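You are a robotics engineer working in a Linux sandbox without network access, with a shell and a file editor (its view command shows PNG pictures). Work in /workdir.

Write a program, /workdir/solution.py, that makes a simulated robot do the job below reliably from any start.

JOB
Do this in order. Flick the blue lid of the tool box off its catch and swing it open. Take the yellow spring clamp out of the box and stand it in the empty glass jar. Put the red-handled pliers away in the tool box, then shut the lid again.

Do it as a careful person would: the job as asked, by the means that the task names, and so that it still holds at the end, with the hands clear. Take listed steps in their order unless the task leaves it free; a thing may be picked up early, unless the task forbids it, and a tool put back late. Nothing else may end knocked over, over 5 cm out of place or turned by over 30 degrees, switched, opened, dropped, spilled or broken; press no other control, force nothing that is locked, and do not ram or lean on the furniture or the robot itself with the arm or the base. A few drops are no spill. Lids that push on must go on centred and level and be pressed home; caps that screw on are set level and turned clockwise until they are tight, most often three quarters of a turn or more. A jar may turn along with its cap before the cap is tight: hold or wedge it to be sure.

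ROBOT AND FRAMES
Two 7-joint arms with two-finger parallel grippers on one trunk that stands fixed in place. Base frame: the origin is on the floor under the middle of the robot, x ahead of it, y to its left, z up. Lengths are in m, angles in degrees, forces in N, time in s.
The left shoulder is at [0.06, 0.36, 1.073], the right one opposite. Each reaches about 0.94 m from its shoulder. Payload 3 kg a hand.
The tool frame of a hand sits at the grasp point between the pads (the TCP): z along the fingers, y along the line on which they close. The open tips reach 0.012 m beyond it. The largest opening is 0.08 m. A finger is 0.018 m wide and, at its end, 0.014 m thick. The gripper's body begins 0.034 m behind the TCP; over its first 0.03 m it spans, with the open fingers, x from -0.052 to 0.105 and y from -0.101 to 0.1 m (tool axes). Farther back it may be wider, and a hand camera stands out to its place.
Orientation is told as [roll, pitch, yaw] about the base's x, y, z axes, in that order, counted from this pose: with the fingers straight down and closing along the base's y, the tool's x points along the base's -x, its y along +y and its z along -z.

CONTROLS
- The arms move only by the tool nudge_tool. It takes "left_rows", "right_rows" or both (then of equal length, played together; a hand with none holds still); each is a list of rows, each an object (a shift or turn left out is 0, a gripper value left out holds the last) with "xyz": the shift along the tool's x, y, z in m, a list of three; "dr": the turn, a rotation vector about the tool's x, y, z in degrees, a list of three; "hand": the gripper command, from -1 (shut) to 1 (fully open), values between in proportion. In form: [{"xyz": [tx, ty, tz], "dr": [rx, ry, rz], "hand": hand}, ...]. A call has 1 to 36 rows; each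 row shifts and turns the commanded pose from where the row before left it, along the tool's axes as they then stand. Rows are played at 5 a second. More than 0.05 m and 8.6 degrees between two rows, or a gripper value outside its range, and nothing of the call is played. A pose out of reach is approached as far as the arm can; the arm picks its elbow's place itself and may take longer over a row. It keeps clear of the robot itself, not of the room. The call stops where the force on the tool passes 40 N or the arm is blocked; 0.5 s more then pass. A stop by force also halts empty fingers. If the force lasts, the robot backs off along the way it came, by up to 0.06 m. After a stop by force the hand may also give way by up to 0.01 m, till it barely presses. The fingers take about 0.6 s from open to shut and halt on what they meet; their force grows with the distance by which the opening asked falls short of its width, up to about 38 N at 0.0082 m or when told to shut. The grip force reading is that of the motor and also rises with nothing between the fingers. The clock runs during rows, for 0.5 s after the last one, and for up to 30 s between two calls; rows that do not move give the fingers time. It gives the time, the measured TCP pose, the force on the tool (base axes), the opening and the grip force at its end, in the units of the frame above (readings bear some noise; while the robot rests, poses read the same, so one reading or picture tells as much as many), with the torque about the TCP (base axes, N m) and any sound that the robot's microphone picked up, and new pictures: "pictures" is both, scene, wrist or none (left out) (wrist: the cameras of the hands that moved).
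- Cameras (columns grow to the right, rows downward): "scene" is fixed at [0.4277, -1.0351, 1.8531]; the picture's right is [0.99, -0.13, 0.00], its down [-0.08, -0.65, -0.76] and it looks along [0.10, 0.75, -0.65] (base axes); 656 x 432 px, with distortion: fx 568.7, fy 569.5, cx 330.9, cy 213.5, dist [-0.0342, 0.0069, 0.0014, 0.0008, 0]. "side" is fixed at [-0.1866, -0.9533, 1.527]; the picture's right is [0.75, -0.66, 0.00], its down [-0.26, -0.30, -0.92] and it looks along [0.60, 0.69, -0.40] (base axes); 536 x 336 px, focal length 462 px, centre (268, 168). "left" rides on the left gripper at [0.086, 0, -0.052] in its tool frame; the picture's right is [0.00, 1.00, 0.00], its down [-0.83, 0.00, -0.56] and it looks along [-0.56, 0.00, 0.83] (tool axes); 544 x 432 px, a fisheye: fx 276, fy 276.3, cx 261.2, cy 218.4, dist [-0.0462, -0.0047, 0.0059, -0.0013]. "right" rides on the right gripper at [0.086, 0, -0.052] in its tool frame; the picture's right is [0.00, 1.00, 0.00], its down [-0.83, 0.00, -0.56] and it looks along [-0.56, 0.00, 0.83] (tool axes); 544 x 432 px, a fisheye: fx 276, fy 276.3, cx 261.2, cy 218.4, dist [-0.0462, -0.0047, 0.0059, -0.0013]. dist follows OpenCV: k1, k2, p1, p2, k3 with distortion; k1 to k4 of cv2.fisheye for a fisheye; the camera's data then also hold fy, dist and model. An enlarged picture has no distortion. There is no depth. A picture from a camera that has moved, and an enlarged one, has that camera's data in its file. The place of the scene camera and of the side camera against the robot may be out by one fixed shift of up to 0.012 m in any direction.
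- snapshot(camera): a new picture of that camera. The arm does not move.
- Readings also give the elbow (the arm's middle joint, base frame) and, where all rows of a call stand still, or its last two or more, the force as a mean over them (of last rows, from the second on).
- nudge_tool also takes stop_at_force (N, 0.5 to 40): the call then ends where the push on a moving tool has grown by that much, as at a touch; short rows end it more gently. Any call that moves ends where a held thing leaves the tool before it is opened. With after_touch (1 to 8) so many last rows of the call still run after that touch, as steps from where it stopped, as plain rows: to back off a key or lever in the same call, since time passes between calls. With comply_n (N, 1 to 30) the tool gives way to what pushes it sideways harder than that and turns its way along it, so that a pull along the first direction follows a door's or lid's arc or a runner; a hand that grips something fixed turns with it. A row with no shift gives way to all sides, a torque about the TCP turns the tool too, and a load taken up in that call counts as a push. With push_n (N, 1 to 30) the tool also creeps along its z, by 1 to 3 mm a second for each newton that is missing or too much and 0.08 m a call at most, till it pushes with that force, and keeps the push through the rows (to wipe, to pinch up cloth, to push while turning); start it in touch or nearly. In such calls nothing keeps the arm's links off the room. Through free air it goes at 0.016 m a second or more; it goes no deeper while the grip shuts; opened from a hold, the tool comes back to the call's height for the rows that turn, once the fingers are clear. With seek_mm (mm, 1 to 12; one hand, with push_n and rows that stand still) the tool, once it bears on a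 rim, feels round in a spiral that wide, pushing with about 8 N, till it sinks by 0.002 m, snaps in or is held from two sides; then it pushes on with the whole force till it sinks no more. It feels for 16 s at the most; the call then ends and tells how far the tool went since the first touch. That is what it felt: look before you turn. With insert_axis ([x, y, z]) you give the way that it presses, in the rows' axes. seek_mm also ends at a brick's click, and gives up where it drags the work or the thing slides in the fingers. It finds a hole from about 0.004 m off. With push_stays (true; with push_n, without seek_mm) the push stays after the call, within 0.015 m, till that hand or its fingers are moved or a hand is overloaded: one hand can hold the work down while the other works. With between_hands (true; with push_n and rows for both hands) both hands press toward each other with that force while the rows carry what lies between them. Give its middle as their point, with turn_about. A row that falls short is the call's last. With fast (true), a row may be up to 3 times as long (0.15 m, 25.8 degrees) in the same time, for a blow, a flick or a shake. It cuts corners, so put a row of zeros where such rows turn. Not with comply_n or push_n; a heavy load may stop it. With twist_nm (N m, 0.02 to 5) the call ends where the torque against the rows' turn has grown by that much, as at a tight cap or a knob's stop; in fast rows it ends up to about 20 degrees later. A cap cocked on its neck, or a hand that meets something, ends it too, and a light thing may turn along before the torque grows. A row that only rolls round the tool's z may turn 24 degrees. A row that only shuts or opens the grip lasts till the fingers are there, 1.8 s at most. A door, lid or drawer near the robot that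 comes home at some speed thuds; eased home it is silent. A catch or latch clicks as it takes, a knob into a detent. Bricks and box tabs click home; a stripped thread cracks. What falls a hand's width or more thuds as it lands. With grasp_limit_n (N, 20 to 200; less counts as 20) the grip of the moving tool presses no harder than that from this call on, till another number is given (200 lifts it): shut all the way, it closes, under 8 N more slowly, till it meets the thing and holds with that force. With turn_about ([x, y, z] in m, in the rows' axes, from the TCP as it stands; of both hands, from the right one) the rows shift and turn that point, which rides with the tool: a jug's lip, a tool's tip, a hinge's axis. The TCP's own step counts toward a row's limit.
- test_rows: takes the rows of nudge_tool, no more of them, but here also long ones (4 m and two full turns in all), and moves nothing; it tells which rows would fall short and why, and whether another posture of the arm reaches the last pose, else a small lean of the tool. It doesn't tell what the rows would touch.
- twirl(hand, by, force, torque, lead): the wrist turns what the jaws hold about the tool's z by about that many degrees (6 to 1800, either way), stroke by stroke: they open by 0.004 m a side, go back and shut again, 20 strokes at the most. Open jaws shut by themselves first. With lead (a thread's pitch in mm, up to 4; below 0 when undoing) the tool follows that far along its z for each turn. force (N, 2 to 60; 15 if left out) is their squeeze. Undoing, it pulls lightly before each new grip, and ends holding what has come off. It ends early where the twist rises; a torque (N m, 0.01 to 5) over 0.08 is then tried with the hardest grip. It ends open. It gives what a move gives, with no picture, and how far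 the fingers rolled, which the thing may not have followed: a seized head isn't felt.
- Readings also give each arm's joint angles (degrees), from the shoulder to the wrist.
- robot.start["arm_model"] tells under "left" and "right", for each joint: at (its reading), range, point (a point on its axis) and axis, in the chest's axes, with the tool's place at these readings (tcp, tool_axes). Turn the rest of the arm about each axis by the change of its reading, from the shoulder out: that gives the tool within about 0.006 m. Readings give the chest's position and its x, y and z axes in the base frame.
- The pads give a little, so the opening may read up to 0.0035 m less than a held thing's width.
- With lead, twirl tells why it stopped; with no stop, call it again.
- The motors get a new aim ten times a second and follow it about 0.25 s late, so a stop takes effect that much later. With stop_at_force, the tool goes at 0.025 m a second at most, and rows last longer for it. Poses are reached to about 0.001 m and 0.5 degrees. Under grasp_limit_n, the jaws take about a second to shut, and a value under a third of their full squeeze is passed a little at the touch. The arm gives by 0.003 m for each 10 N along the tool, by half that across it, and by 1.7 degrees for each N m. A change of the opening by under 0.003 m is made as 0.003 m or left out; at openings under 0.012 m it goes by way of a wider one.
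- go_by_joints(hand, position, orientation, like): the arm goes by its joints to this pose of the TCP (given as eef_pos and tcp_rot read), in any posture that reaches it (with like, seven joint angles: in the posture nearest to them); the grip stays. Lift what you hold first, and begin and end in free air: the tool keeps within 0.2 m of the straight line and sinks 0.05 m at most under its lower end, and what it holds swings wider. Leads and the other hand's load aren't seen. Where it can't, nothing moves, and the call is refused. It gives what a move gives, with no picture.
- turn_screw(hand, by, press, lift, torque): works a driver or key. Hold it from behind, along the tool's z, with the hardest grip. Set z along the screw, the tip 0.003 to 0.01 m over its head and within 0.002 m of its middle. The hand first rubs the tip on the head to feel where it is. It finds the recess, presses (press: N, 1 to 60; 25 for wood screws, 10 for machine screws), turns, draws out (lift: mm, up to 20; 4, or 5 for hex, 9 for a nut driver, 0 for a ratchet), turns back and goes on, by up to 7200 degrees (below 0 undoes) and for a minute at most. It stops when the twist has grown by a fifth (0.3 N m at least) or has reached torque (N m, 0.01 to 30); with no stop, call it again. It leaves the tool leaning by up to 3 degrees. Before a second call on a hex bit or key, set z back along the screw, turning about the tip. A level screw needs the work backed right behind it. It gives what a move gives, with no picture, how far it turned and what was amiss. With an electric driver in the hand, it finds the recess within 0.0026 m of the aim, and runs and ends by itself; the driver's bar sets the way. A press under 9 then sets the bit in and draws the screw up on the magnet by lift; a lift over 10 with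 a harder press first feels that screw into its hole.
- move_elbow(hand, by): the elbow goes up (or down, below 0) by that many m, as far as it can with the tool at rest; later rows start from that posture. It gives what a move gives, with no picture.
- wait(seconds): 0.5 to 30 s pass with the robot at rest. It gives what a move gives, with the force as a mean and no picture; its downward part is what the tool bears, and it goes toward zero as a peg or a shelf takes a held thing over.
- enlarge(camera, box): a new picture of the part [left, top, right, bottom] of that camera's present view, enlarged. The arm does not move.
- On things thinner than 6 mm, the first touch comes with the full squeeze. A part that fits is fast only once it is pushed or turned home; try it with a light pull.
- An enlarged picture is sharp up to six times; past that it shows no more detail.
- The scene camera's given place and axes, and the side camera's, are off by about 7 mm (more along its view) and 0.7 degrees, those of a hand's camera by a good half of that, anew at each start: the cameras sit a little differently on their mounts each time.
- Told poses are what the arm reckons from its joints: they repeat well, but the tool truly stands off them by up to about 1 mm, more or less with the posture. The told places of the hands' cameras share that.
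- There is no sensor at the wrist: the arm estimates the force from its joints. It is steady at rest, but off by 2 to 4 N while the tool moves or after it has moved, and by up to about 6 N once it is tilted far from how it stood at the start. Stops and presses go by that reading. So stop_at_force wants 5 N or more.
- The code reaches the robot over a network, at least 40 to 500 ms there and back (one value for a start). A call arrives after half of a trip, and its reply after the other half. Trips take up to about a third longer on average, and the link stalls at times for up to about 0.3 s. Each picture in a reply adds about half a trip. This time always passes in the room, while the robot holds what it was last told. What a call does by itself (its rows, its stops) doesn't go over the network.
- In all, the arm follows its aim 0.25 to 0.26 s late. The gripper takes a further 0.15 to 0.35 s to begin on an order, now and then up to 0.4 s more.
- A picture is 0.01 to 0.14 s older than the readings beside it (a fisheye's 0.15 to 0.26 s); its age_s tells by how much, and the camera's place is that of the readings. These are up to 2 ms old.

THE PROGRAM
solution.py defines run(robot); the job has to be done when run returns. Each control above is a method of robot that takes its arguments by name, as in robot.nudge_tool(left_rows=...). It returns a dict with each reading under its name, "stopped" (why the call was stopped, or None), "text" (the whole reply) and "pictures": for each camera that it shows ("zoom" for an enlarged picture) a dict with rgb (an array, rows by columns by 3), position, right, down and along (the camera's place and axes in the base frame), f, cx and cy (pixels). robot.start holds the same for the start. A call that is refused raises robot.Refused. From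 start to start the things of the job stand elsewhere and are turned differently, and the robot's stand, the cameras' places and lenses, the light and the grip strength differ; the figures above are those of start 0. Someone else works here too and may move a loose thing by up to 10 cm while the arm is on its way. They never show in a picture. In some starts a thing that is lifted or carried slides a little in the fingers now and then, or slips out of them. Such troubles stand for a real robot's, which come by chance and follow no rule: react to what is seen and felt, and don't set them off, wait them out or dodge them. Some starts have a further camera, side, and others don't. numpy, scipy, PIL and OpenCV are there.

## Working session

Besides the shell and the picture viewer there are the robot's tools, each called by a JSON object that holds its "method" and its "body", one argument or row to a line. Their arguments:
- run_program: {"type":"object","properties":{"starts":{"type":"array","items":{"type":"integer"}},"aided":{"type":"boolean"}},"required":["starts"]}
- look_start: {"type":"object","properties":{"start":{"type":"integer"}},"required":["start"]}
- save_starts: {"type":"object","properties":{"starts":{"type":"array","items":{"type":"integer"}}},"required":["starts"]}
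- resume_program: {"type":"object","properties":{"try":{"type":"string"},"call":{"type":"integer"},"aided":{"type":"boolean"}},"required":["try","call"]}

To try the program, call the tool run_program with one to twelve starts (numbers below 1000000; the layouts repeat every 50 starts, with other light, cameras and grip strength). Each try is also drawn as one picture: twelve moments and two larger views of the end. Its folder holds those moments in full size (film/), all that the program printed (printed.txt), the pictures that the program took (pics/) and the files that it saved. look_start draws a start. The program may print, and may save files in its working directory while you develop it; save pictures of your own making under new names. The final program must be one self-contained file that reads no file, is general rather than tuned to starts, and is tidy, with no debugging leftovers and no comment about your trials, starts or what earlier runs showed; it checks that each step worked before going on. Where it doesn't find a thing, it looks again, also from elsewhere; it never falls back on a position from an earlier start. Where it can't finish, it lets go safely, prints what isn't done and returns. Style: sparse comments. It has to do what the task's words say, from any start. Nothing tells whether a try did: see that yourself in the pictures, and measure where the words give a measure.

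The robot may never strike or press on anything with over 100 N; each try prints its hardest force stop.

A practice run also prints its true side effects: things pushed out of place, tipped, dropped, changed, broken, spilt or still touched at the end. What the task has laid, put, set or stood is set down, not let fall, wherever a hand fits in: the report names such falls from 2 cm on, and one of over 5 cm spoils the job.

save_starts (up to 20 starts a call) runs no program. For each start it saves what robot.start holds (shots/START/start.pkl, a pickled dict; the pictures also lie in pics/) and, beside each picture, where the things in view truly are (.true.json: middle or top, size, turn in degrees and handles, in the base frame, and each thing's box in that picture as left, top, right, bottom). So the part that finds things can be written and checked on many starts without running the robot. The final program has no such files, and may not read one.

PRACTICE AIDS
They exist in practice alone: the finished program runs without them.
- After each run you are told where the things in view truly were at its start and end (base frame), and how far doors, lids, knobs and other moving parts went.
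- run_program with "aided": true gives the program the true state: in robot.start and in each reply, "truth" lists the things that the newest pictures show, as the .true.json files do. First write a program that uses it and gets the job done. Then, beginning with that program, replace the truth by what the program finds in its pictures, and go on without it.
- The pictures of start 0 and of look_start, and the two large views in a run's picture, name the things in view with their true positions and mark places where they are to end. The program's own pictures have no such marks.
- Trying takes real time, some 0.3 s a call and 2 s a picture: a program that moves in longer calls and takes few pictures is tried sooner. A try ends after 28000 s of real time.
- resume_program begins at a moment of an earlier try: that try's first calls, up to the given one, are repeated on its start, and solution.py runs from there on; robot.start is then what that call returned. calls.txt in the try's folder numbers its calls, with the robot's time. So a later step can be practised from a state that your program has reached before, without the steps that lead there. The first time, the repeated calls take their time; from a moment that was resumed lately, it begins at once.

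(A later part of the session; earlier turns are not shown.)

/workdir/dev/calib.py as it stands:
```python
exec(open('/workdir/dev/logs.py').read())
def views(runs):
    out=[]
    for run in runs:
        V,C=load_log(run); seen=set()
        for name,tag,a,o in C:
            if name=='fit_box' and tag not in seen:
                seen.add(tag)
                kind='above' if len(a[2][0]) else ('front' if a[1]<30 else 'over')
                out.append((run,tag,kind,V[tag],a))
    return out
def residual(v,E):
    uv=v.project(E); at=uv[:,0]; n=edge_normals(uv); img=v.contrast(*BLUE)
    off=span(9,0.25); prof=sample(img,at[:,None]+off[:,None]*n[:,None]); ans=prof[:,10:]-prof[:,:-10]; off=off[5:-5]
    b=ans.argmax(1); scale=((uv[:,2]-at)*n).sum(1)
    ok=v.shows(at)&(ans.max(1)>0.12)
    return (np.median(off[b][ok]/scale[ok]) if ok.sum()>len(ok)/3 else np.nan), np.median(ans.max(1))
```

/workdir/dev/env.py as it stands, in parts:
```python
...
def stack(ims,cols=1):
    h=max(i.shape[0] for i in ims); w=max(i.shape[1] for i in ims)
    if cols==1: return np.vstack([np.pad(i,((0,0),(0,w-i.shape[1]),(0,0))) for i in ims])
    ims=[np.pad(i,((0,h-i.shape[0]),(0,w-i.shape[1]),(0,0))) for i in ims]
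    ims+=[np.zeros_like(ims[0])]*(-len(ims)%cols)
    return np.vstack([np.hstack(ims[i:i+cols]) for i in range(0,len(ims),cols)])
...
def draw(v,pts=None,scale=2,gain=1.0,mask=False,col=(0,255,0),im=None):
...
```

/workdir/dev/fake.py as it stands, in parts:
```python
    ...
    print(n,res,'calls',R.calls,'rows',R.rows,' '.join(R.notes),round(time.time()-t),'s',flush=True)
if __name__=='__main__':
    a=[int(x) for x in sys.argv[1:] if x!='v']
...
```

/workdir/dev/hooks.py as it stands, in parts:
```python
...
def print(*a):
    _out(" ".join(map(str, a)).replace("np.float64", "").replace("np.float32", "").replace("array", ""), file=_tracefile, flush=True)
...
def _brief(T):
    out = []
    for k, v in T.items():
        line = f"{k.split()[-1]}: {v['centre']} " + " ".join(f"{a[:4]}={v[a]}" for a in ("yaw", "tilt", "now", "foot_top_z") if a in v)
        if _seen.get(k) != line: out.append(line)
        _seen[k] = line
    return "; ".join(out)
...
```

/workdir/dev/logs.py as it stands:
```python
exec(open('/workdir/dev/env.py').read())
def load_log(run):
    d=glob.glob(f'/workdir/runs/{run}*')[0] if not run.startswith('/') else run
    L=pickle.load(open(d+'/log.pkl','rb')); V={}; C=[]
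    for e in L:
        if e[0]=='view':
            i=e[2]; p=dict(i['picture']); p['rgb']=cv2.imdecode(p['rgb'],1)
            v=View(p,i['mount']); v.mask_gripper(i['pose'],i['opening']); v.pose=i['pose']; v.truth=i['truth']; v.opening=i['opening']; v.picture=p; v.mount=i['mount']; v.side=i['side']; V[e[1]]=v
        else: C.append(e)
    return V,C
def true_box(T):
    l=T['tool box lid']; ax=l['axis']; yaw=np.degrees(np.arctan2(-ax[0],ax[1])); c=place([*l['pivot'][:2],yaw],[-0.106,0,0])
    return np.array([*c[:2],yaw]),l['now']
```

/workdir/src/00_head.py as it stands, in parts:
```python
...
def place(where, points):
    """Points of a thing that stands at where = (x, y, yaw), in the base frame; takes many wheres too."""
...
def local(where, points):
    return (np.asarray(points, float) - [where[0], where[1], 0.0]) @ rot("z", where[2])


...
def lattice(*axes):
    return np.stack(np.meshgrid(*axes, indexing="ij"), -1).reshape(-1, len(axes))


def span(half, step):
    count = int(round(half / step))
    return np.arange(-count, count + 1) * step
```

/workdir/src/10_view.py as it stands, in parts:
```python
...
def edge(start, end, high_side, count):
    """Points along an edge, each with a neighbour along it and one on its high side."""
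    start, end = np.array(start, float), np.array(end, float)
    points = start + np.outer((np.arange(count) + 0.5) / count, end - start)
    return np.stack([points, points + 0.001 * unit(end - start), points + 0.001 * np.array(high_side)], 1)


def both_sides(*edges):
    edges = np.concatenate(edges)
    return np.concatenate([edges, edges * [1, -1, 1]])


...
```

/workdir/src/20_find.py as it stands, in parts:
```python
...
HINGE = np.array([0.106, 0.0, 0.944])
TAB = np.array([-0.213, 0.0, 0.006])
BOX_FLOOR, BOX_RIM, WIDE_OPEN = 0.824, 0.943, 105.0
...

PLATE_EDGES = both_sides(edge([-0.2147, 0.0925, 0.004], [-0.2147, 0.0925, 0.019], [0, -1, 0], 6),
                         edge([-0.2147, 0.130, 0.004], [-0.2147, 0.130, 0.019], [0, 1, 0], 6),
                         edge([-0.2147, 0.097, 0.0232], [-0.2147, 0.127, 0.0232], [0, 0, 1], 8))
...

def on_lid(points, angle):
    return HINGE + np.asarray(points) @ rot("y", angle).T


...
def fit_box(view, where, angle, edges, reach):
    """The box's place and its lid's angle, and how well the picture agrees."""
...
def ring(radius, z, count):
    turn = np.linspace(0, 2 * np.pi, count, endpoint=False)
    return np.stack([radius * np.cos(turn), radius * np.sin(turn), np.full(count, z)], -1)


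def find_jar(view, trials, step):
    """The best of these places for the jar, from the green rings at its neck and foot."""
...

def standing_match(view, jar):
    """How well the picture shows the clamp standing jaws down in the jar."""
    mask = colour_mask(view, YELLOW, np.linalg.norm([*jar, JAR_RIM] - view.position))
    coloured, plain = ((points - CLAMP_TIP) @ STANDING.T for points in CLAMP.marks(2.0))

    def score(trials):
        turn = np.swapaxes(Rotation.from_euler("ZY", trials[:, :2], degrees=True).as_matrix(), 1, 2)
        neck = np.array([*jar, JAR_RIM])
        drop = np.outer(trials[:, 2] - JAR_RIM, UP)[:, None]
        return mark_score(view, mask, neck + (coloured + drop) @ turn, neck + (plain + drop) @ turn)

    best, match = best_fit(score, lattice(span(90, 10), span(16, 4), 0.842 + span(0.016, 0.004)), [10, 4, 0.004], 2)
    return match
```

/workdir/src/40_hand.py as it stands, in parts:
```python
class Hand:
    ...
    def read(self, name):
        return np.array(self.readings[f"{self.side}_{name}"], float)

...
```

{"method": "resume_program", "body": {
  "try": "023_start27",
  "call": 34,
  "aided": true
}}

```text
start 27: the program ran to its end; ended at 140 s after 46 calls; force stops 0; side effects: spring clamp is still touched; spring clamp/arm is still touched; picture: runs/027_start27/film.png
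truly, at the start (base frame, m): tool box lid middle [0.679, 0.0, 0.987], turned to -0.0 degrees (shut 0.0, open 105.0); preserving jar middle [0.592, -0.41, 0.876], turned -92.0 degrees; pliers middle [0.55, 0.325, 0.828], turned 93.0 degrees; cheese safe right door middle [0.439, 0.57, 1.3], turned to 0.0 degrees (shut 0.0, open 95.0)
truly, at the end (base frame, m): tool box lid middle [0.842, -0.002, 1.037], turned to 105.0 degrees (shut 0.0, open 105.0); spring clamp middle [0.663, -0.02, 0.959], turned -175.0 degrees; preserving jar middle [0.592, -0.41, 0.876], turned -92.0 degrees; pliers middle [0.55, 0.325, 0.828], turned 93.0 degrees; tool box top [0.667, -0.002, 0.824], turned -90.0 degrees; tool box middle [0.667, -0.002, 0.881], turned -90.0 degrees; cheese safe right door middle [0.439, 0.57, 1.3], turned to 0.0 degrees (shut 0.0, open 95.0); cheese safe left door middle [0.141, 0.57, 1.3], turned to 0.0 degrees (shut 0.0, open 95.0); slow cooker lid middle [0.963, 0.09, 1.025], turned -90.0 degrees; slow cooker middle [0.963, 0.09, 0.91], turned -90.0 degrees; left hot plate heat dial middle [0.793, -0.265, 0.863], turned to 210.0 degrees (shut 210.0, open 0.0); wheel of hard cheese middle [0.26, 0.69, 1.096], turned 180.0 degrees
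truly, parts that move: tool box lid turns from 0 (shut) to 105 (open) degrees: -0 at the start, -0 to 105 on the way, 105 at the end; cheese safe right door turns from 0 (shut) to 95 (open) degrees: 0 at the start, 0 to 0 on the way, 0 at the end; cheese safe left door turns from 0 (shut) to 95 (open) degrees: 0 at the start, 0 to 0 on the way, 0 at the end; left hot plate heat dial turns from 210 (shut) to 0 (open) degrees: 210 at the start, 210 to 210 on the way, 210 at the end
, 0.848]
lift 0.0 105.2 [0.6979, -0.0013, 0.8405] 0.069 9.6 stopped in row 2 (right hand): the held thing left the too [0.666, -0.023, 0.835] 0 [0.823, 0.848]
grip 0.08 x1 106.5 [0.6979, -0.0014, 0.8406] 0.08 0.0  [0.667, -0.024, 0.835] 0 [0.823, 0.848]
grip 0.069 x1 108.5 [0.698, -0.0014, 0.8405] 0.0628 11.0 stopped in row 1 (right hand): the held thing left the too [0.665, -0.023, 0.835] 0 [0.823, 0.848]
lift 0.0 109.5 [0.698, -0.0014, 0.8405] 0.069 9.8 stopped in row 2 (right hand): the held thing left the too [0.666, -0.023, 0.835] 0 [0.823, 0.848]
grip 0.08 x1 111.0 [0.698, -0.0014, 0.8405] 0.08 0.1  [0.667, -0.023, 0.835] 0 [0.823, 0.848]
grip 0.069 x1 112.9 [0.6981, -0.0014, 0.8405] 0.0674 10.2 stopped in row 1 (right hand): the held thing left the too [0.666, -0.023, 0.835] 0 [0.823, 0.848]
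lift 0.0 114.4 [0.6981, -0.0014, 0.8405] 0.0674 9.8  [0.666, -0.023, 0.835] 0 [0.823, 0.848]
grip 0.08 x1 115.6 [0.6981, -0.0014, 0.8404] 0.0796 0.1  [0.667, -0.023, 0.835] 0 [0.823, 0.848]
grip 0.063 x1 117.3 [0.6981, -0.0014, 0.8405] 0.0623 12.3 stopped in row 1 (right hand): the held thing left the too [0.666, -0.022, 0.835] 0 [0.823, 0.848]
grip 0.063 x1 118.4 [0.6981, -0.0014, 0.8405] 0.0623 11.7  [0.666, -0.022, 0.835] 0 [0.823, 0.848]
grip 0.069 x1 120.7 [0.6982, -0.0014, 0.8404] 0.0676 10.4  [0.666, -0.023, 0.835] 0 [0.823, 0.848]
look None None None None  [0.666, -0.023, 0.835] 0 [0.823, 0.848]
lift 0.05 123.1 [0.6941, -0.0005, 0.8895] 0.0676 10.1  [0.666, -0.022, 0.867] 25 [0.824, 0.91]
lift 0.09 125.0 [0.6866, -0.0001, 0.9796] 0.0676 10.1  [0.659, -0.022, 0.957] 25 [0.914, 1.0]
look None None None None  [0.659, -0.022, 0.957] 25 [0.914, 1.0]
grip 0.058 x2 127.3 [0.6867, -0.0001, 0.9796] 0.0545 21.2  [0.658, -0.02, 0.956] 26 [0.911, 1.001]
lift 0.01 128.9 [0.686, 0.001, 0.9889] 0.058 13.0 stopped in row 5 (right hand): the held thing left the too [0.658, -0.02, 0.964] 27 [0.919, 1.01]
look None None None None  [0.658, -0.02, 0.964] 27 [0.919, 1.01]
grip 0.0 x2 131.1 [0.6861, 0.0008, 0.9885] 0.0541 34.3  [0.658, -0.02, 0.964] 27 [0.917, 1.01]
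lift 0.01 133.0 [0.685, 0.0011, 0.999] 0.0541 34.8  [0.657, -0.019, 0.974] 27 [0.928, 1.02]
look None None None None  [0.657, -0.019, 0.974] 27 [0.928, 1.02]
grip 0.069 x2 136.9 [0.6855, 0.0012, 0.9985] 0.0674 9.9  [0.662, -0.021, 0.969] 35 [0.915, 1.024]
lift -0.01 138.8 [0.6858, 0.0012, 0.9883] 0.0674 9.5  [0.663, -0.021, 0.959] 36 [0.905, 1.014]
look None None None None  [0.663, -0.021, 0.959] 36 [0.905, 1.014]
```

```bash
cd /workdir && cat runs/027_start27/printed.txt | cut -c1-220
```

```text
grip 0.069 x1 73.7 [0.6974, -0.0015, 0.8405] 0.0626 11.1 stopped in row 1 (right hand): the held thing left the too [0.664, -0.023, 0.835] 0 [0.823, 0.848]
lift 0.0 74.7 [0.6974, -0.0015, 0.8405] 0.069 9.3 stopped in row 2 (right hand): the held thing left the too [0.665, -0.023, 0.835] 0 [0.823, 0.848]
grip 0.08 x1 76.2 [0.6974, -0.0015, 0.8405] 0.0798 0.1  [0.666, -0.024, 0.835] 0 [0.823, 0.848]
grip 0.069 x1 77.7 [0.6975, -0.0015, 0.8404] 0.0697 13.6 stopped in row 1 (right hand): the held thing left the too [0.665, -0.023, 0.835] 0 [0.823, 0.848]
lift 0.0 78.6 [0.6975, -0.0015, 0.8404] 0.069 9.8 stopped in row 2 (right hand): the held thing left the too [0.665, -0.023, 0.835] 0 [0.823, 0.848]
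grip 0.08 x1 80.1 [0.6975, -0.0015, 0.8405] 0.0798 0.0  [0.666, -0.024, 0.835] 0 [0.823, 0.848]
grip 0.069 x1 81.7 [0.6976, -0.0015, 0.8404] 0.0676 15.0 stopped in row 1 (right hand): the held thing left the too [0.665, -0.023, 0.835] 0 [0.823, 0.848]
lift 0.0 82.6 [0.6976, -0.0015, 0.8404] 0.069 9.6 stopped in row 2 (right hand): the held thing left the too [0.665, -0.023, 0.835] 0 [0.823, 0.848]
grip 0.08 x1 83.9 [0.6976, -0.0015, 0.8404] 0.0798 0.0  [0.666, -0.024, 0.835] 0 [0.823, 0.848]
grip 0.069 x1 85.4 [0.6977, -0.0015, 0.8403] 0.0626 11.6 stopped in row 1 (right hand): the held thing left the too [0.665, -0.023, 0.835] 0 [0.823, 0.848]
lift 0.0 86.4 [0.6977, -0.0014, 0.8403] 0.0674 10.0 stopped in row 2 (right hand): the held thing left the too [0.665, -0.023, 0.835] 0 [0.823, 0.848]
grip 0.08 x1 87.9 [0.6977, -0.0015, 0.8403] 0.08 0.0  [0.666, -0.024, 0.835] 0 [0.823, 0.848]
ramp 89.9 [0.6977, -0.0014, 0.8406] 0.0674 11.1 stopped in row 3 (right hand): the held thing left the too [0.665, -0.023, 0.835] 0 [0.823, 0.848]
lift 0.0 91.4 [0.6977, -0.0014, 0.8406] 0.0674 10.7  [0.665, -0.023, 0.835] 0 [0.823, 0.848]
grip 0.08 x1 92.9 [0.6977, -0.0014, 0.8406] 0.0796 0.1  [0.666, -0.024, 0.835] 0 [0.823, 0.848]
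ramp 94.8 [0.6978, -0.0013, 0.8406] 0.0676 10.4 stopped in row 3 (right hand): the held thing left the too [0.666, -0.023, 0.835] 0 [0.823, 0.848]
lift 0.0 96.3 [0.6978, -0.0013, 0.8406] 0.0676 10.0  [0.666, -0.023, 0.835] 0 [0.823, 0.848]
grip 0.08 x1 97.7 [0.6978, -0.0014, 0.8405] 0.0796 0.1  [0.667, -0.024, 0.835] 0 [0.823, 0.848]
ramp 99.2 [0.6978, -0.0013, 0.8405] 0.0674 10.3 stopped in row 3 (right hand): the held thing left the too [0.666, -0.023, 0.835] 0 [0.823, 0.848]
lift 0.0 100.7 [0.6978, -0.0013, 0.8405] 0.0674 10.0  [0.666, -0.023, 0.835] 0 [0.823, 0.848]
grip 0.08 x1 102.2 [0.6978, -0.0014, 0.8405] 0.08 0.0  [0.667, -0.024, 0.835] 0 [0.823, 0.848]
grip 0.069 x1 104.2 [0.6979, -0.0014, 0.8405] 0.0628 11.4 stopped in row 1 (right hand): the held thing left the too [0.665, -0.023, 0.835] 0 [0.823, 0.848]
lift 0.0 105.2 [0.6979, -0.0013, 0.8405] 0.069 9.6 stopped in row 2 (right hand): the held thing left the too [0.666, -0.023, 0.835] 0 [0.823, 0.848]
grip 0.08 x1 106.5 [0.6979, -0.0014, 0.8406] 0.08 0.0  [0.667, -0.024, 0.835] 0 [0.823, 0.848]
grip 0.069 x1 108.5 [0.698, -0.0014, 0.8405] 0.0628 11.0 stopped in row 1 (right hand): the held thing left the too [0.665, -0.023, 0.835] 0 [0.823, 0.848]
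lift 0.0 109.5 [0.698, -0.0014, 0.8405] 0.069 9.8 stopped in row 2 (right hand): the held thing left the too [0.666, -0.023, 0.835] 0 [0.823, 0.848]
grip 0.08 x1 111.0 [0.698, -0.0014, 0.8405] 0.08 0.1  [0.667, -0.023, 0.835] 0 [0.823, 0.848]
grip 0.069 x1 112.9 [0.6981, -0.0014, 0.8405] 0.0674 10.2 stopped in row 1 (right hand): the held thing left the too [0.666, -0.023, 0.835] 0 [0.823, 0.848]
lift 0.0 114.4 [0.6981, -0.0014, 0.8405] 0.0674 9.8  [0.666, -0.023, 0.835] 0 [0.823, 0.848]
grip 0.08 x1 115.6 [0.6981, -0.0014, 0.8404] 0.0796 0.1  [0.667, -0.023, 0.835] 0 [0.823, 0.848]
grip 0.063 x1 117.3 [0.6981, -0.0014, 0.8405] 0.0623 12.3 stopped in row 1 (right hand): the held thing left the too [0.666, -0.022, 0.835] 0 [0.823, 0.848]
grip 0.063 x1 118.4 [0.6981, -0.0014, 0.8405] 0.0623 11.7  [0.666, -0.022, 0.835] 0 [0.823, 0.848]
grip 0.069 x1 120.7 [0.6982, -0.0014, 0.8404] 0.0676 10.4  [0.666, -0.023, 0.835] 0 [0.823, 0.848]
look None None None None  [0.666, -0.023, 0.835] 0 [0.823, 0.848]
lift 0.05 123.1 [0.6941, -0.0005, 0.8895] 0.0676 10.1  [0.666, -0.022, 0.867] 25 [0.824, 0.91]
lift 0.09 125.0 [0.6866, -0.0001, 0.9796] 0.0676 10.1  [0.659, -0.022, 0.957] 25 [0.914, 1.0]
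look None None None None  [0.659, -0.022, 0.957] 25 [0.914, 1.0]
grip 0.058 x2 127.3 [0.6867, -0.0001, 0.9796] 0.0545 21.2  [0.658, -0.02, 0.956] 26 [0.911, 1.001]
lift 0.01 128.9 [0.686, 0.001, 0.9889] 0.058 13.0 stopped in row 5 (right hand): the held thing left the too [0.658, -0.02, 0.964] 27 [0.919, 1.01]
look None None None None  [0.658, -0.02, 0.964] 27 [0.919, 1.01]
grip 0.0 x2 131.1 [0.6861, 0.0008, 0.9885] 0.0541 34.3  [0.658, -0.02, 0.964] 27 [0.917, 1.01]
lift 0.01 133.0 [0.685, 0.0011, 0.999] 0.0541 34.8  [0.657, -0.019, 0.974] 27 [0.928, 1.02]
look None None None None  [0.657, -0.019, 0.974] 27 [0.928, 1.02]
grip 0.069 x2 136.9 [0.6855, 0.0012, 0.9985] 0.0674 9.9  [0.662, -0.021, 0.969] 35 [0.915, 1.024]
lift -0.01 138.8 [0.6858, 0.0012, 0.9883] 0.0674 9.5  [0.663, -0.021, 0.959] 36 [0.905, 1.014]
look None None None None  [0.663, -0.021, 0.959] 36 [0.905, 1.014]
```

```bash
cd /workdir && for s in 2 22 27 3 45; do echo "#### $s"; grep -h "find_held\|find_jar\|click\|fit_box" runs/023_start$s/trace.txt | sed -e 's/  */ /g' | cut -c1-200; done
```

```text
#### 2
 > find_jar [] (([ 0.6457, -0.4765]), (0.06848961398715064))
 > fit_box 1 [] (([ 0.6787, -0.0011, -0.2252]), (0.5529025986365373), (0.8))
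 > fit_box 2 [] (([ 0.6788, -0.0015, -0.4408]), (2.6109946376696955), (0.6833333333333333))
 > fit_box 3 [] (([ 0.6789, -0.0008, -0.1821]), (2.605731705342395), (0.7))
 > fit_box 4 [] (([0.6686, 0.0006, 0.0061]), (104.27389779960755), (0.6785714285714286))
 > fit_box 5 [] (([0.6629, 0.0015, 0.1172]), (105.01202236244441), (0.8679245283018868))
 > find_held 8 ['clamp'] (([0.0013, 0. , 0.0027]), ([-19.5 , 1.125, 0. ]), (0.7865989245414734))
 > find_jar 9 [] (([ 0.6493, -0.4764]), (0.06929209118797666))
 > find_held 10 ['clamp'] (([0.0012, 0. , 0.0021]), ([-19.5 , 1.125, 0. ]), (0.730364397907257))
 > find_held 11 ['clamp'] (([ 0.0013, -0. , 0.0019]), ([-19.25 , 0.9375, -0.0049]), (0.7370106148719787))
 > find_jar 12 [] (([ 0.7223, -0.6092]), (0.04946656380930255))
#### 22
 > find_jar [] (([ 0.6094, -0.4207]), (0.06473785354977563))
 > fit_box 1 [] (([0.729 , 0.0504, 0.1458]), (0.08628730163958837), (0.8))
 > fit_box 2 [] (([0.7296, 0.0503, 0.4591]), (2.0727036552735343), (0.7666666666666667))
 > fit_box 3 [] (([0.7301, 0.0504, 0.1537]), (2.12780657550886), (0.5666666666666667))
 > fit_box 4 [] (([0.7173, 0.0508, 0.1727]), (104.56228842961066), (0.5357142857142857))
 > fit_box 5 [] (([0.7139, 0.054 , 0.7035]), (105.05076204411513), (0.7567567567567568))
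 > find_held 8 ['clamp'] (([-0.0005, -0.0001, 0.0008]), ([-18.5, 1.5, 0. ]), (0.5837993284225464))
 > find_jar 9 [] (([ 0.6092, -0.4259]), (0.0714898733865647))
 > find_held 10 ['clamp'] (([ 0.0004, -0. , 0.0013]), ([-18.2499, 1.3125, -0.0065]), (0.5626417731285095))
 > find_held 11 ['clamp'] (([ 0.0003, -0. , 0.0016]), ([-18.7501, 1.3125, 0.0049]), (0.5439344215393066))
 > find_jar 12 [] (([ 0.6072, -0.4274]), (0.04389981428782145))
 > find_held 16 ['pliers'] (([-0.0007, -0. , 0.006 ]), ([2.25 , 0.5625, 0. ]), (0.659668521976471))
 > fit_box 17 [] (([0.7145, 0.0501, 0.4548]), (105.0), (1.0))
 > find_held 18 ['pliers'] (([-0. , -0. , 0.0045]), ([1.25 , 0.1874, 0.0098]), (0.9511839366912842))
 > fit_box 20 [] (([0.7189, 0.0505, 0.2261]), (104.8294085993176), (0.76))
#### 27
 > find_jar [] (([ 0.5921, -0.4085]), (0.062437312943594794))
 > fit_box 1 [] (([ 0.6784, -0.0008, 0.0973]), (0.5167239715665795), (0.8))
 > fit_box 2 [] (([ 0.6818, -0.0015, 0.6764]), (2.7181258582416294), (0.7))
 > fit_box 3 [] (([ 0.6825, -0.0015, 0.5425]), (2.8125280005639217), (0.6166666666666667))
 > fit_box 4 [] (([ 0.6695, -0.0004, 0.1896]), (104.27240840562189), (0.75))
 > fit_box 5 [] (([ 0.6645, -0.0011, 0.2353]), (105.0103217916983), (0.7857142857142857))
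#### 3
 > find_jar [] (([ 0.6749, -0.3874]), (0.0701363654363723))
 > fit_box 1 [] (([ 0.7319, -0.0001, 0.2333]), (-0.47201877335339826), (0.8))
 > fit_box 2 [] (([ 0.732 , -0.0002, 0.329 ]), (2.0449490311164182), (0.7666666666666667))
 > fit_box 3 [] (([ 0.7321, -0.0002, 0.3403]), (2.1963942867568798), (0.7))
 > fit_box 4 [] (([ 0.722 , -0.0012, 0.7578]), (102.60244506709374), (0.6981132075471698))
 > fit_box 5 [] (([ 0.7191, -0.0015, 1.0392]), (104.98252961348109), (0.8275862068965517))
 > find_held 8 ['clamp'] (([-0.0003, -0. , 0.0022]), ([-25.75 , 1.125, -0. ]), (0.6073482322692871))
 > find_jar 9 [] (([ 0.6775, -0.3904]), (0.0861804031190418))
 > find_held 10 ['clamp'] (([-0. , -0. , 0.0023]), ([-25.75, 0.75, 0. ]), (0.5745142783164978))
 > find_held 11 ['clamp'] (([-0.0007, -0. , 0.0019]), ([-25. , 0.5624, -0.0098]), (0.5830815602302551))
 > find_jar 12 [] (([ 0.6765, -0.3914]), (0.05374292532602946))
 > find_held 16 ['pliers'] (([ 0.0271, 0.0002, -0.0006]), ([34.25 , 0.375, -0. ]), (0.595032062625885))
 > fit_box 17 [] (([ 0.7334, -0.0002, 3.8018]), (104.98483693416449), (0.55))
 > find_held 18 ['pliers'] (([ 0.0216, -0. , -0.0017]), ([24.247 , 2.8068, 0.0652]), (0.8319899712562561))
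#### 45
 > find_jar [] (([ 0.6308, -0.4907]), (0.07768230211167108))
 > fit_box 1 [] (([ 0.6794, -0.0022, -0.0293]), (0.07897386907146114), (0.8))
 > fit_box 2 [] (([ 0.6807, -0.002 , -0.1094]), (2.1548730231542916), (0.65))
 > fit_box 3 [] (([ 0.6809, -0.0021, 0.0418]), (2.1981186831009984), (0.7))
 > fit_box 4 [] (([ 0.6687, -0.0029, -0.0564]), (104.25908270718392), (0.75))
 > fit_box 5 [] (([ 0.6649, -0.0018, 0.0542]), (105.01001836072595), (0.6923076923076923))
 > find_held 8 ['clamp'] (([0.0026, 0. , 0.0044]), ([-25.5 , 1.3125, 0. ]), (0.6755960937500001))
 > find_jar 9 [] (([ 0.6306, -0.4927]), (0.07396527699061803))
 > find_held 10 ['clamp'] (([0.001 , 0. , 0.0031]), ([-24.7501, 0.3749, -0.0172]), (0.5704053183555603))
 > find_held 11 ['clamp'] (([0.0017, 0. , 0.0029]), ([-25.25 , 0.5625, -0.0139]), (0.5580386930465697))
 > find_jar 12 [] (([ 0.6301, -0.4932]), (0.056776678562164305))
```

```bash
cd /workdir && cp -r src /tmp/src_v1 && python - <<'EOF'
import re
p='src/20_find.py'; s=open(p).read()
a=s.index('PLATE_EDGES = '); b=s.index('def on_lid')
new='''PLATE_EDGES = both_sides(edge([-0.215, 0.0915, 0.004], [-0.215, 0.0915, 0.019], [0, -1, 0], 6),
                         edge([-0.215, 0.1305, 0.004], [-0.215, 0.1305, 0.019], [0, 1, 0], 6),
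                         edge([-0.215, 0.097, 0.024], [-0.215, 0.127, 0.024], [0, 0, 1], 8))
PLATE_FEET = both_sides(edge([-0.215, 0.097, -0.0115], [-0.215, 0.127, -0.0115], [0, 0, 1], 8))
SEAM_EDGES = both_sides(edge([-0.21, 0.04, 0.001], [-0.21, 0.086, 0.001], [0, 0, 1], 8))
SKIRT_EDGES = both_sides(edge([-0.19, 0.197, 0], [-0.02, 0.197, 0], [0, -1, 0], 8))
BACK_EDGES = both_sides(edge([-0.001, 0.0, 0], [-0.001, 0.18, 0], [-1, 0, 0], 10))
RIM_EDGES = both_sides(edge([-0.085, 0.196, BOX_RIM], [0.085, 0.196, BOX_RIM], [0, -1, 0], 12),
                       edge([-0.1037, 0.0, BOX_RIM], [-0.1037, 0.08, BOX_RIM], [1, 0, 0], 8),
                       edge([-0.1037, 0.15, BOX_RIM], [-0.1037, 0.18, BOX_RIM], [1, 0, 0], 4))
NO_EDGES = np.zeros((0, 3, 3))
FROM_FRONT = (NO_EDGES, np.concatenate([PLATE_EDGES, SEAM_EDGES]))
FROM_ABOVE = (RIM_EDGES, np.concatenate([SKIRT_EDGES, BACK_EDGES]))
OVER_OPEN_LID = (NO_EDGES, np.concatenate([PLATE_EDGES, PLATE_FEET, SKIRT_EDGES]))


'''
s=s[:a]+new+s[b:]
s=s.replace('TAB = np.array([-0.213, 0.0, 0.006])','TAB = np.array([-0.2125, 0.0, 0.006])')
open(p,'w').write(s)
EOF
cat > /tmp/ev.py <<'EOF'
exec(open('/workdir/dev/calib.py').read())
runs=['022_start0']+[f'023_start{s}' for s in (2,22,27,3,43,45)]
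VV=views(runs)
def report(E):
  for kind in E:
    print(kind)
    for run,tag,k,v,a in VV:
        if k!=kind: continue
        tb,ang=true_box(v.truth)
        w,an,ag=fit_box(v,a[0],a[1],E[kind],0.028)
        tab=local(tb,place(w,on_lid(TAB,an)))-on_lid(TAB,ang)
        print(' ',run,tag,'d',(local(tb,[*w[:2],0])[:2]*1000).round(1),'yaw',round(w[2]-tb[2],2),'lid',round(an-ang,2),'agree',round(ag,2),'tab(lid frame)',(tab@rot('y',ang)*1000).round(1))
if __name__=='__main__':
  report({'front':FROM_FRONT,'over':OVER_OPEN_LID,'above':FROM_ABOVE})
EOF
python /tmp/ev.py
```

```text
front
  022_start0 1 d [ 1.9 -0.4] yaw -0.4 lid -0.28 agree 0.89 tab(lid frame) [ 1.9  0.3 -1. ]
  022_start0 2 d [1.  0.1] yaw -0.22 lid -0.35 agree 0.89 tab(lid frame) [ 0.9  0.6 -1.2]
  022_start0 3 d [1.  0.2] yaw -0.01 lid -0.16 agree 0.88 tab(lid frame) [ 1.   0.3 -0.6]
  022_start0 21 d [2.3 0.5] yaw -0.3 lid -0.38 agree 0.89 tab(lid frame) [ 2.2  1.  -1.4]
  023_start2 1 d [ 1.8 -0.9] yaw -0.22 lid -0.11 agree 0.8 tab(lid frame) [ 1.8 -0.4 -0.4]
  023_start2 2 d [-0.2 -1.6] yaw -0.41 lid 0.22 agree 0.79 tab(lid frame) [-0.2 -0.9  0.8]
  023_start2 3 d [-0.3 -0.8] yaw -0.18 lid 0.21 agree 0.73 tab(lid frame) [-0.3 -0.5  0.8]
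  023_start22 1 d [1.3 0.7] yaw 0.17 lid -0.38 agree 1.0 tab(lid frame) [ 1.3  0.4 -1.4]
  023_start22 2 d [-0.4  0.1] yaw 0.49 lid -0.32 agree 0.88 tab(lid frame) [-0.4 -0.8 -1.2]
  023_start22 3 d [-0.   0.3] yaw 0.17 lid -0.27 agree 0.7 tab(lid frame) [-0. -0. -1.]
  023_start27 1 d [-0.5 -1.4] yaw 0.19 lid 0.18 agree 0.86 tab(lid frame) [-0.5 -1.7  0.7]
  023_start27 2 d [-1.2 -0.5] yaw 0.03 lid 0.03 agree 0.82 tab(lid frame) [-1.2 -0.6  0.1]
  023_start27 3 d [-0.4 -1. ] yaw -0.01 lid 0.06 agree 0.7 tab(lid frame) [-0.4 -1.   0.2]
  023_start3 1 d [ 0.9 -0. ] yaw 0.27 lid -0.39 agree 0.84 tab(lid frame) [ 0.9 -0.5 -1.4]
  023_start3 2 d [-0.9 -0.5] yaw 0.36 lid -0.36 agree 0.88 tab(lid frame) [-1.  -1.2 -1.4]
  023_start3 3 d [-1.2 -0.2] yaw 0.33 lid -0.18 agree 0.8 tab(lid frame) [-1.2 -0.9 -0.7]
  023_start43 1 d [ 1.3 -0.6] yaw 0.42 lid -0.14 agree 0.89 tab(lid frame) [ 1.3 -1.4 -0.5]
  023_start43 2 d [-0.6 -1.1] yaw 0.76 lid -0.16 agree 0.57 tab(lid frame) [-0.6 -2.5 -0.6]
  023_start45 1 d [ 1.6 -2.8] yaw -0.04 lid -0.44 agree 0.91 tab(lid frame) [ 1.6 -2.7 -1.6]
  023_start45 2 d [ 0.7 -1.9] yaw -0.25 lid -0.4 agree 0.86 tab(lid frame) [ 0.7 -1.4 -1.4]
  023_start45 3 d [ 0.9 -1.7] yaw 0.02 lid -0.31 agree 0.8 tab(lid frame) [ 0.8 -1.7 -1.1]
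over
  022_start0 4 d [3.6 1.6] yaw -0.2 lid -1.21 agree 0.62 tab(lid frame) [-0.9  1.1 -1. ]
  022_start0 20 d [2.4 1.6] yaw -0.09 lid -1.0 agree 0.64 tab(lid frame) [-0.7  1.4 -1.4]
  023_start2 4 d [ 1.7 -0. ] yaw -0.01 lid -1.05 agree 0.56 tab(lid frame) [-0.5 -0.1 -2.3]
  023_start22 4 d [-2.2  0.9] yaw 0.2 lid 0.11 agree 0.42 tab(lid frame) [ 0.6  1.5 -1.7]
  023_start22 20 d [ 3.9 -1.3] yaw 0.2 lid -1.33 agree 0.55 tab(lid frame) [-1.1 -0.8 -1.1]
  023_start27 4 d [2.9 0.7] yaw 0.18 lid -1.14 agree 0.68 tab(lid frame) [-0.8  1.2 -1.4]
  023_start3 4 d [0.1 0.8] yaw 0.17 lid -0.64 agree 0.57 tab(lid frame) [-0.1  1.3 -2.2]
  023_start45 4 d [ 0.8 -0.4] yaw -0.06 lid -0.72 agree 0.61 tab(lid frame) [-0.3 -0.6 -1.9]
above
  022_start0 5 d [-0.4  2.4] yaw 0.21 lid 1.3 agree 0.85 tab(lid frame) [0.3 3.  4.5]
  022_start0 17 d [1.5 7. ] yaw -0.35 lid 1.09 agree 0.64 tab(lid frame) [-0.2  6.   5.5]
  023_start2 5 d [-0.9  1.4] yaw 0.02 lid -0.0 agree 0.84 tab(lid frame) [ 0.2  1.5 -0.9]
  023_start22 5 d [0.3 2.9] yaw 0.33 lid 0.06 agree 0.68 tab(lid frame) [-0.1  3.8  0.5]
  023_start22 17 d [ 0.7 -0.3] yaw 0.4 lid -0.0 agree 0.72 tab(lid frame) [-0.2  0.8  0.7]
  023_start27 5 d [0.7 1.4] yaw 0.27 lid 0.02 agree 0.79 tab(lid frame) [-0.2  2.2  0.7]
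  023_start3 5 d [-1.7  0.8] yaw 0.55 lid 1.13 agree 0.79 tab(lid frame) [0.6 2.4 2.5]
  023_start3 17 d [-0.7  0.7] yaw 2.09 lid 0.9 agree 0.62 tab(lid frame) [0.3 6.8 2.6]
  023_start45 5 d [1.1 0.4] yaw 0.06 lid -0.01 agree 0.83 tab(lid frame) [-0.3  0.6  1. ]
```

```bash
cd /workdir && cat > /tmp/ev2.py <<'EOF'
exec(open('/workdir/dev/logs.py').read())
ims=[]
for run in ['022_start0']+[f'023_start{s}' for s in (2,22,3,45)]:
    V,C=load_log(run)
    for tag in (9,10,11,12,13,14):
        if tag not in V: continue
        v=V[tag]; T=v.truth
        if 'preserving jar' not in T: continue
        j=np.array(T['preserving jar']['centre'][:2])
        spots=j+lattice(span(0.12,0.004),span(0.12,0.004))+0.0013
        s,m=find_jar(v,spots,0.004)
        far=spots[np.linalg.norm(spots-j,axis=1)>0.025]
        s2,m2=find_jar(v,far,0.004)
        print(run,tag,'err',((s-j)*1000).round(1),round(m,3),'| best elsewhere',((s2-j)*1000).round(),round(m2,3),'standing',round(standing_match(v,j),2),T.get('spring clamp',{}).get('foot_top_z'))
        if run in('023_start2','023_start3') and tag in (9,11,13): ims.append(draw(v,ring(0.032,0.931,36)+[*j,0],1))
cv2.imwrite('/tmp/j.png',stack(ims,3))
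EOF
python /tmp/ev2.py
```

```text
022_start0 9 err [-2.7  1.3] 0.066 | best elsewhere [-123.   65.] 0.048 standing 0.04 [1.005, 1.132]
022_start0 10 err [0.8 2.8] 0.03 | best elsewhere [76. 81.] 0.022 standing 0.1 [0.95, 1.105]
022_start0 11 err [78.8 81.8] 0.022 | best elsewhere [79. 82.] 0.022 standing 0.09 [0.949, 1.105]
022_start0 12 err [-2.7 -0.7] 0.054 | best elsewhere [-115.  -87.] 0.028 standing 0.07 [0.903, 1.057]
022_start0 13 err [-22.2  51.8] 0.034 | best elsewhere [-22.  52.] 0.034 standing 0.42 [0.834, 0.989]
022_start0 14 err [97.8 86.3] 0.011 | best elsewhere [98. 86.] 0.011 standing 0.0 [0.834, 0.989]
023_start2 9 err [-2.2  0.8] 0.068 | best elsewhere [-86. -62.] 0.024 standing 0.02 [1.007, 1.133]
023_start2 10 err [ 78.3 -54.7] 0.034 | best elsewhere [ 78. -55.] 0.034 standing 0.1 [0.951, 1.106]
023_start2 11 err [ 78.3 -55.2] 0.034 | best elsewhere [ 78. -55.] 0.034 standing 0.1 [0.951, 1.106]
023_start2 12 err [-1.7 -0.2] 0.044 | best elsewhere [  54. -125.] 0.039 standing 0.1 [0.902, 1.057]
023_start2 13 err [-90.7  61.3] 0.047 | best elsewhere [-91.  61.] 0.047 standing 0.51 [0.838, 0.993]
023_start2 14 err [-125.7 -125.7] 0.0 | best elsewhere [-126. -126.] 0.0 standing 0.0 [0.838, 0.993]
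023_start22 9 err [-0.2 -0.7] 0.076 | best elsewhere [-67.   5.] 0.019 standing 0.02 [1.009, 1.134]
023_start22 10 err [-2.7  0.3] 0.053 | best elsewhere [87. 82.] 0.034 standing 0.1 [0.952, 1.107]
023_start22 11 err [-1.2 -1.2] 0.051 | best elsewhere [89. 83.] 0.034 standing 0.08 [0.953, 1.107]
023_start22 12 err [-2.7 -2.7] 0.042 | best elsewhere [-41. -42.] 0.033 standing 0.07 [0.902, 1.057]
023_start22 13 err [ 1.3 -0.2] 0.037 | best elsewhere [ 20. 128.] 0.032 standing 0.4 [0.839, 0.994]
023_start22 14 err [-125.7 -125.7] 0.0 | best elsewhere [-126. -126.] 0.0 standing 0.0 [0.839, 0.994]
023_start3 9 err [-2.7 -0.7] 0.085 | best elsewhere [96. -9.] 0.023 standing 0.01 [1.002, 1.136]
023_start3 10 err [-2.7 -1.2] 0.071 | best elsewhere [127.  83.] 0.028 standing 0.07 [0.953, 1.107]
023_start3 11 err [-1.7  0.3] 0.07 | best elsewhere [25. 49.] 0.026 standing 0.07 [0.953, 1.107]
023_start3 12 err [-3.7 -1.7] 0.056 | best elsewhere [-57. -36.] 0.028 standing 0.06 [0.902, 1.056]
023_start3 13 err [-6.2 98.3] 0.035 | best elsewhere [-6. 98.] 0.035 standing 0.29 [0.845, 0.998]
023_start3 14 err [-125.7 -125.7] 0.0 | best elsewhere [-126. -126.] 0.0 standing 0.0 [0.845, 0.998]
023_start45 9 err [-0.7 -1.7] 0.073 | best elsewhere [ 93. -37.] 0.034 standing 0.0 [0.997, 1.133]
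023_start45 10 err [ 0.3 -2.2] 0.054 | best elsewhere [ 74. 103.] 0.027 standing 0.1 [0.952, 1.107]
023_start45 11 err [-1.2 -1.2] 0.054 | best elsewhere [ 73. 105.] 0.028 standing 0.09 [0.949, 1.104]
023_start45 12 err [-1.7 -2.2] 0.057 | best elsewhere [-34.  46.] 0.029 standing 0.06 [0.9, 1.054]
023_start45 13 err [-101.7   55.3] 0.046 | best elsewhere [-102.   55.] 0.046 standing 0.39 [0.838, 0.993]
```

View /tmp/j.png

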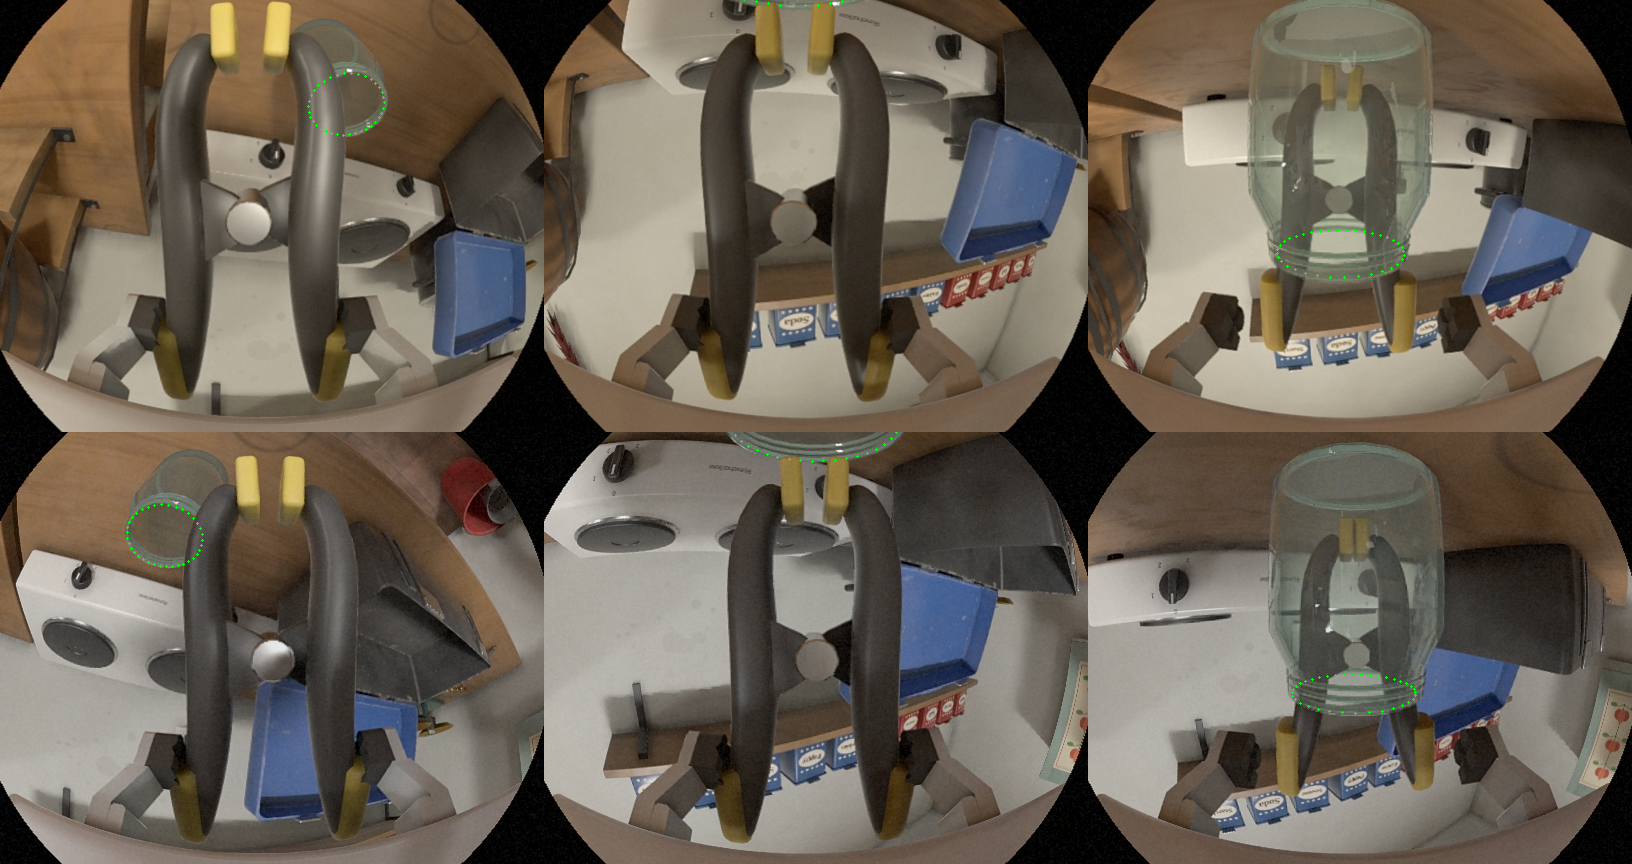

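```bash
cd /workdir && for s in 2 22 3 45; do echo "#### $s"; grep -A4 "find_jar 12" runs/023_start$s/trace.txt | sed -e 's/  */ /g; s/q \[[^]]*\]//' | cut -c1-260; done
```

```text
#### 2
 > find_jar 12 [] (([ 0.7223, -0.6092]), (0.04946656380930255))
[46] nudge right t=82.0 [0.6491, -0.4777, 0.9443] [-3.2, -71.1, 17.8] F [0.1, 0.2, 2.0] op 0.0692 0.1  stopped in row 15 (right hand): the force on the tool changed by as much as was asked; the commanded pose now lies on the row's line, as far along as the too
[47] nudge right t=83.4 [0.6481, -0.4766, 0.9439] [-3.2, -70.7, 17.8] F [0.3, 2.4, 1.4] op 0.0802 0.1 
[48] nudge right t=85.1 [0.5996, -0.4897, 0.9443] [-3.2, -70.7, 17.8] F [0.5, 2.6, 0.0] op 0.0802 0.0 
[49] look right clamp: [0.66, -0.497, 0.915] yaw=-4.0 tilt=98 foot=[0.838, 0.993]
#### 22
 > find_jar 12 [] (([ 0.6072, -0.4274]), (0.04389981428782145))
[48] nudge right t=99.7 [0.6069, -0.4274, 0.945] [-4.3, -71.5, 34.3] F [0.0, -2.6, 3.7] op 0.0655 10.3  stopped in row 15 (right hand): the force on the tool changed by as much as was asked; the commanded pose now lies on the row's line, as far along as the to
[49] nudge right t=101.3 [0.607, -0.4273, 0.9451] [-4.4, -71.5, 34.3] F [0.0, -1.9, 3.4] op 0.0795 0.0 
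[50] nudge right t=103.3 [0.5641, -0.4517, 0.9448] [-4.4, -71.5, 34.4] F [1.1, -1.3, 4.2] op 0.0795 0.0 
[51] look right clamp: [0.624, -0.444, 0.916] yaw=-19.0 tilt=93 foot=[0.839, 0.994]; jar: [0.611, -0.426, 0.876] yaw=-120.0 tilt=0 foot=[0.82, 0.932]
#### 3
 > find_jar 12 [] (([ 0.6765, -0.3914]), (0.05374292532602946))
[45] nudge right t=93.2 [0.6765, -0.3913, 0.9442] [-1.3, -65.2, 31.6] F [1.0, 1.3, -1.9] op 0.0688 0.1  stopped in row 15 (right hand): the force on the tool changed by as much as was asked; the commanded pose now lies on the row's line, as far along as the to
[46] nudge right t=94.8 [0.6764, -0.3913, 0.9447] [-1.6, -65.2, 31.8] F [2.0, 1.2, -1.9] op 0.0796 0.0 
[47] nudge right t=96.9 [0.633, -0.4172, 0.9449] [-1.6, -65.2, 31.8] F [1.8, -0.3, -1.9] op 0.0796 0.0 
[48] look right clamp: [0.693, -0.409, 0.921] yaw=11.0 tilt=93 foot=[0.845, 0.998]; jar: [0.682, -0.39, 0.876] yaw=-93.0 tilt=0 foot=[0.82, 0.932]
#### 45
 > find_jar 12 [] (([ 0.6301, -0.4932]), (0.056776678562164305))
[53] nudge right t=94.1 [0.6279, -0.4946, 0.9453] [-1.0, -64.7, 16.0] F [1.5, -0.4, -1.0] op 0.0662 6.6  stopped in row 15 (right hand): the force on the tool changed by as much as was asked; the commanded pose now lies on the row's line, as far along as the t
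[54] nudge right t=95.3 [0.6286, -0.4954, 0.9454] [-1.8, -65.0, 16.7] F [2.5, -1.1, -3.2] op 0.0799 0.0 
[55] nudge right t=97.0 [0.5804, -0.5074, 0.9448] [-1.8, -65.0, 16.8] F [2.4, 0.5, -0.6] op 0.0799 0.1 
[56] look right clamp: [0.645, -0.513, 0.916] yaw=-24.0 tilt=95 foot=[0.838, 0.993]; jar: [0.637, -0.492, 0.876] yaw=-106.0 tilt=0 foot=[0.82, 0.932]
```

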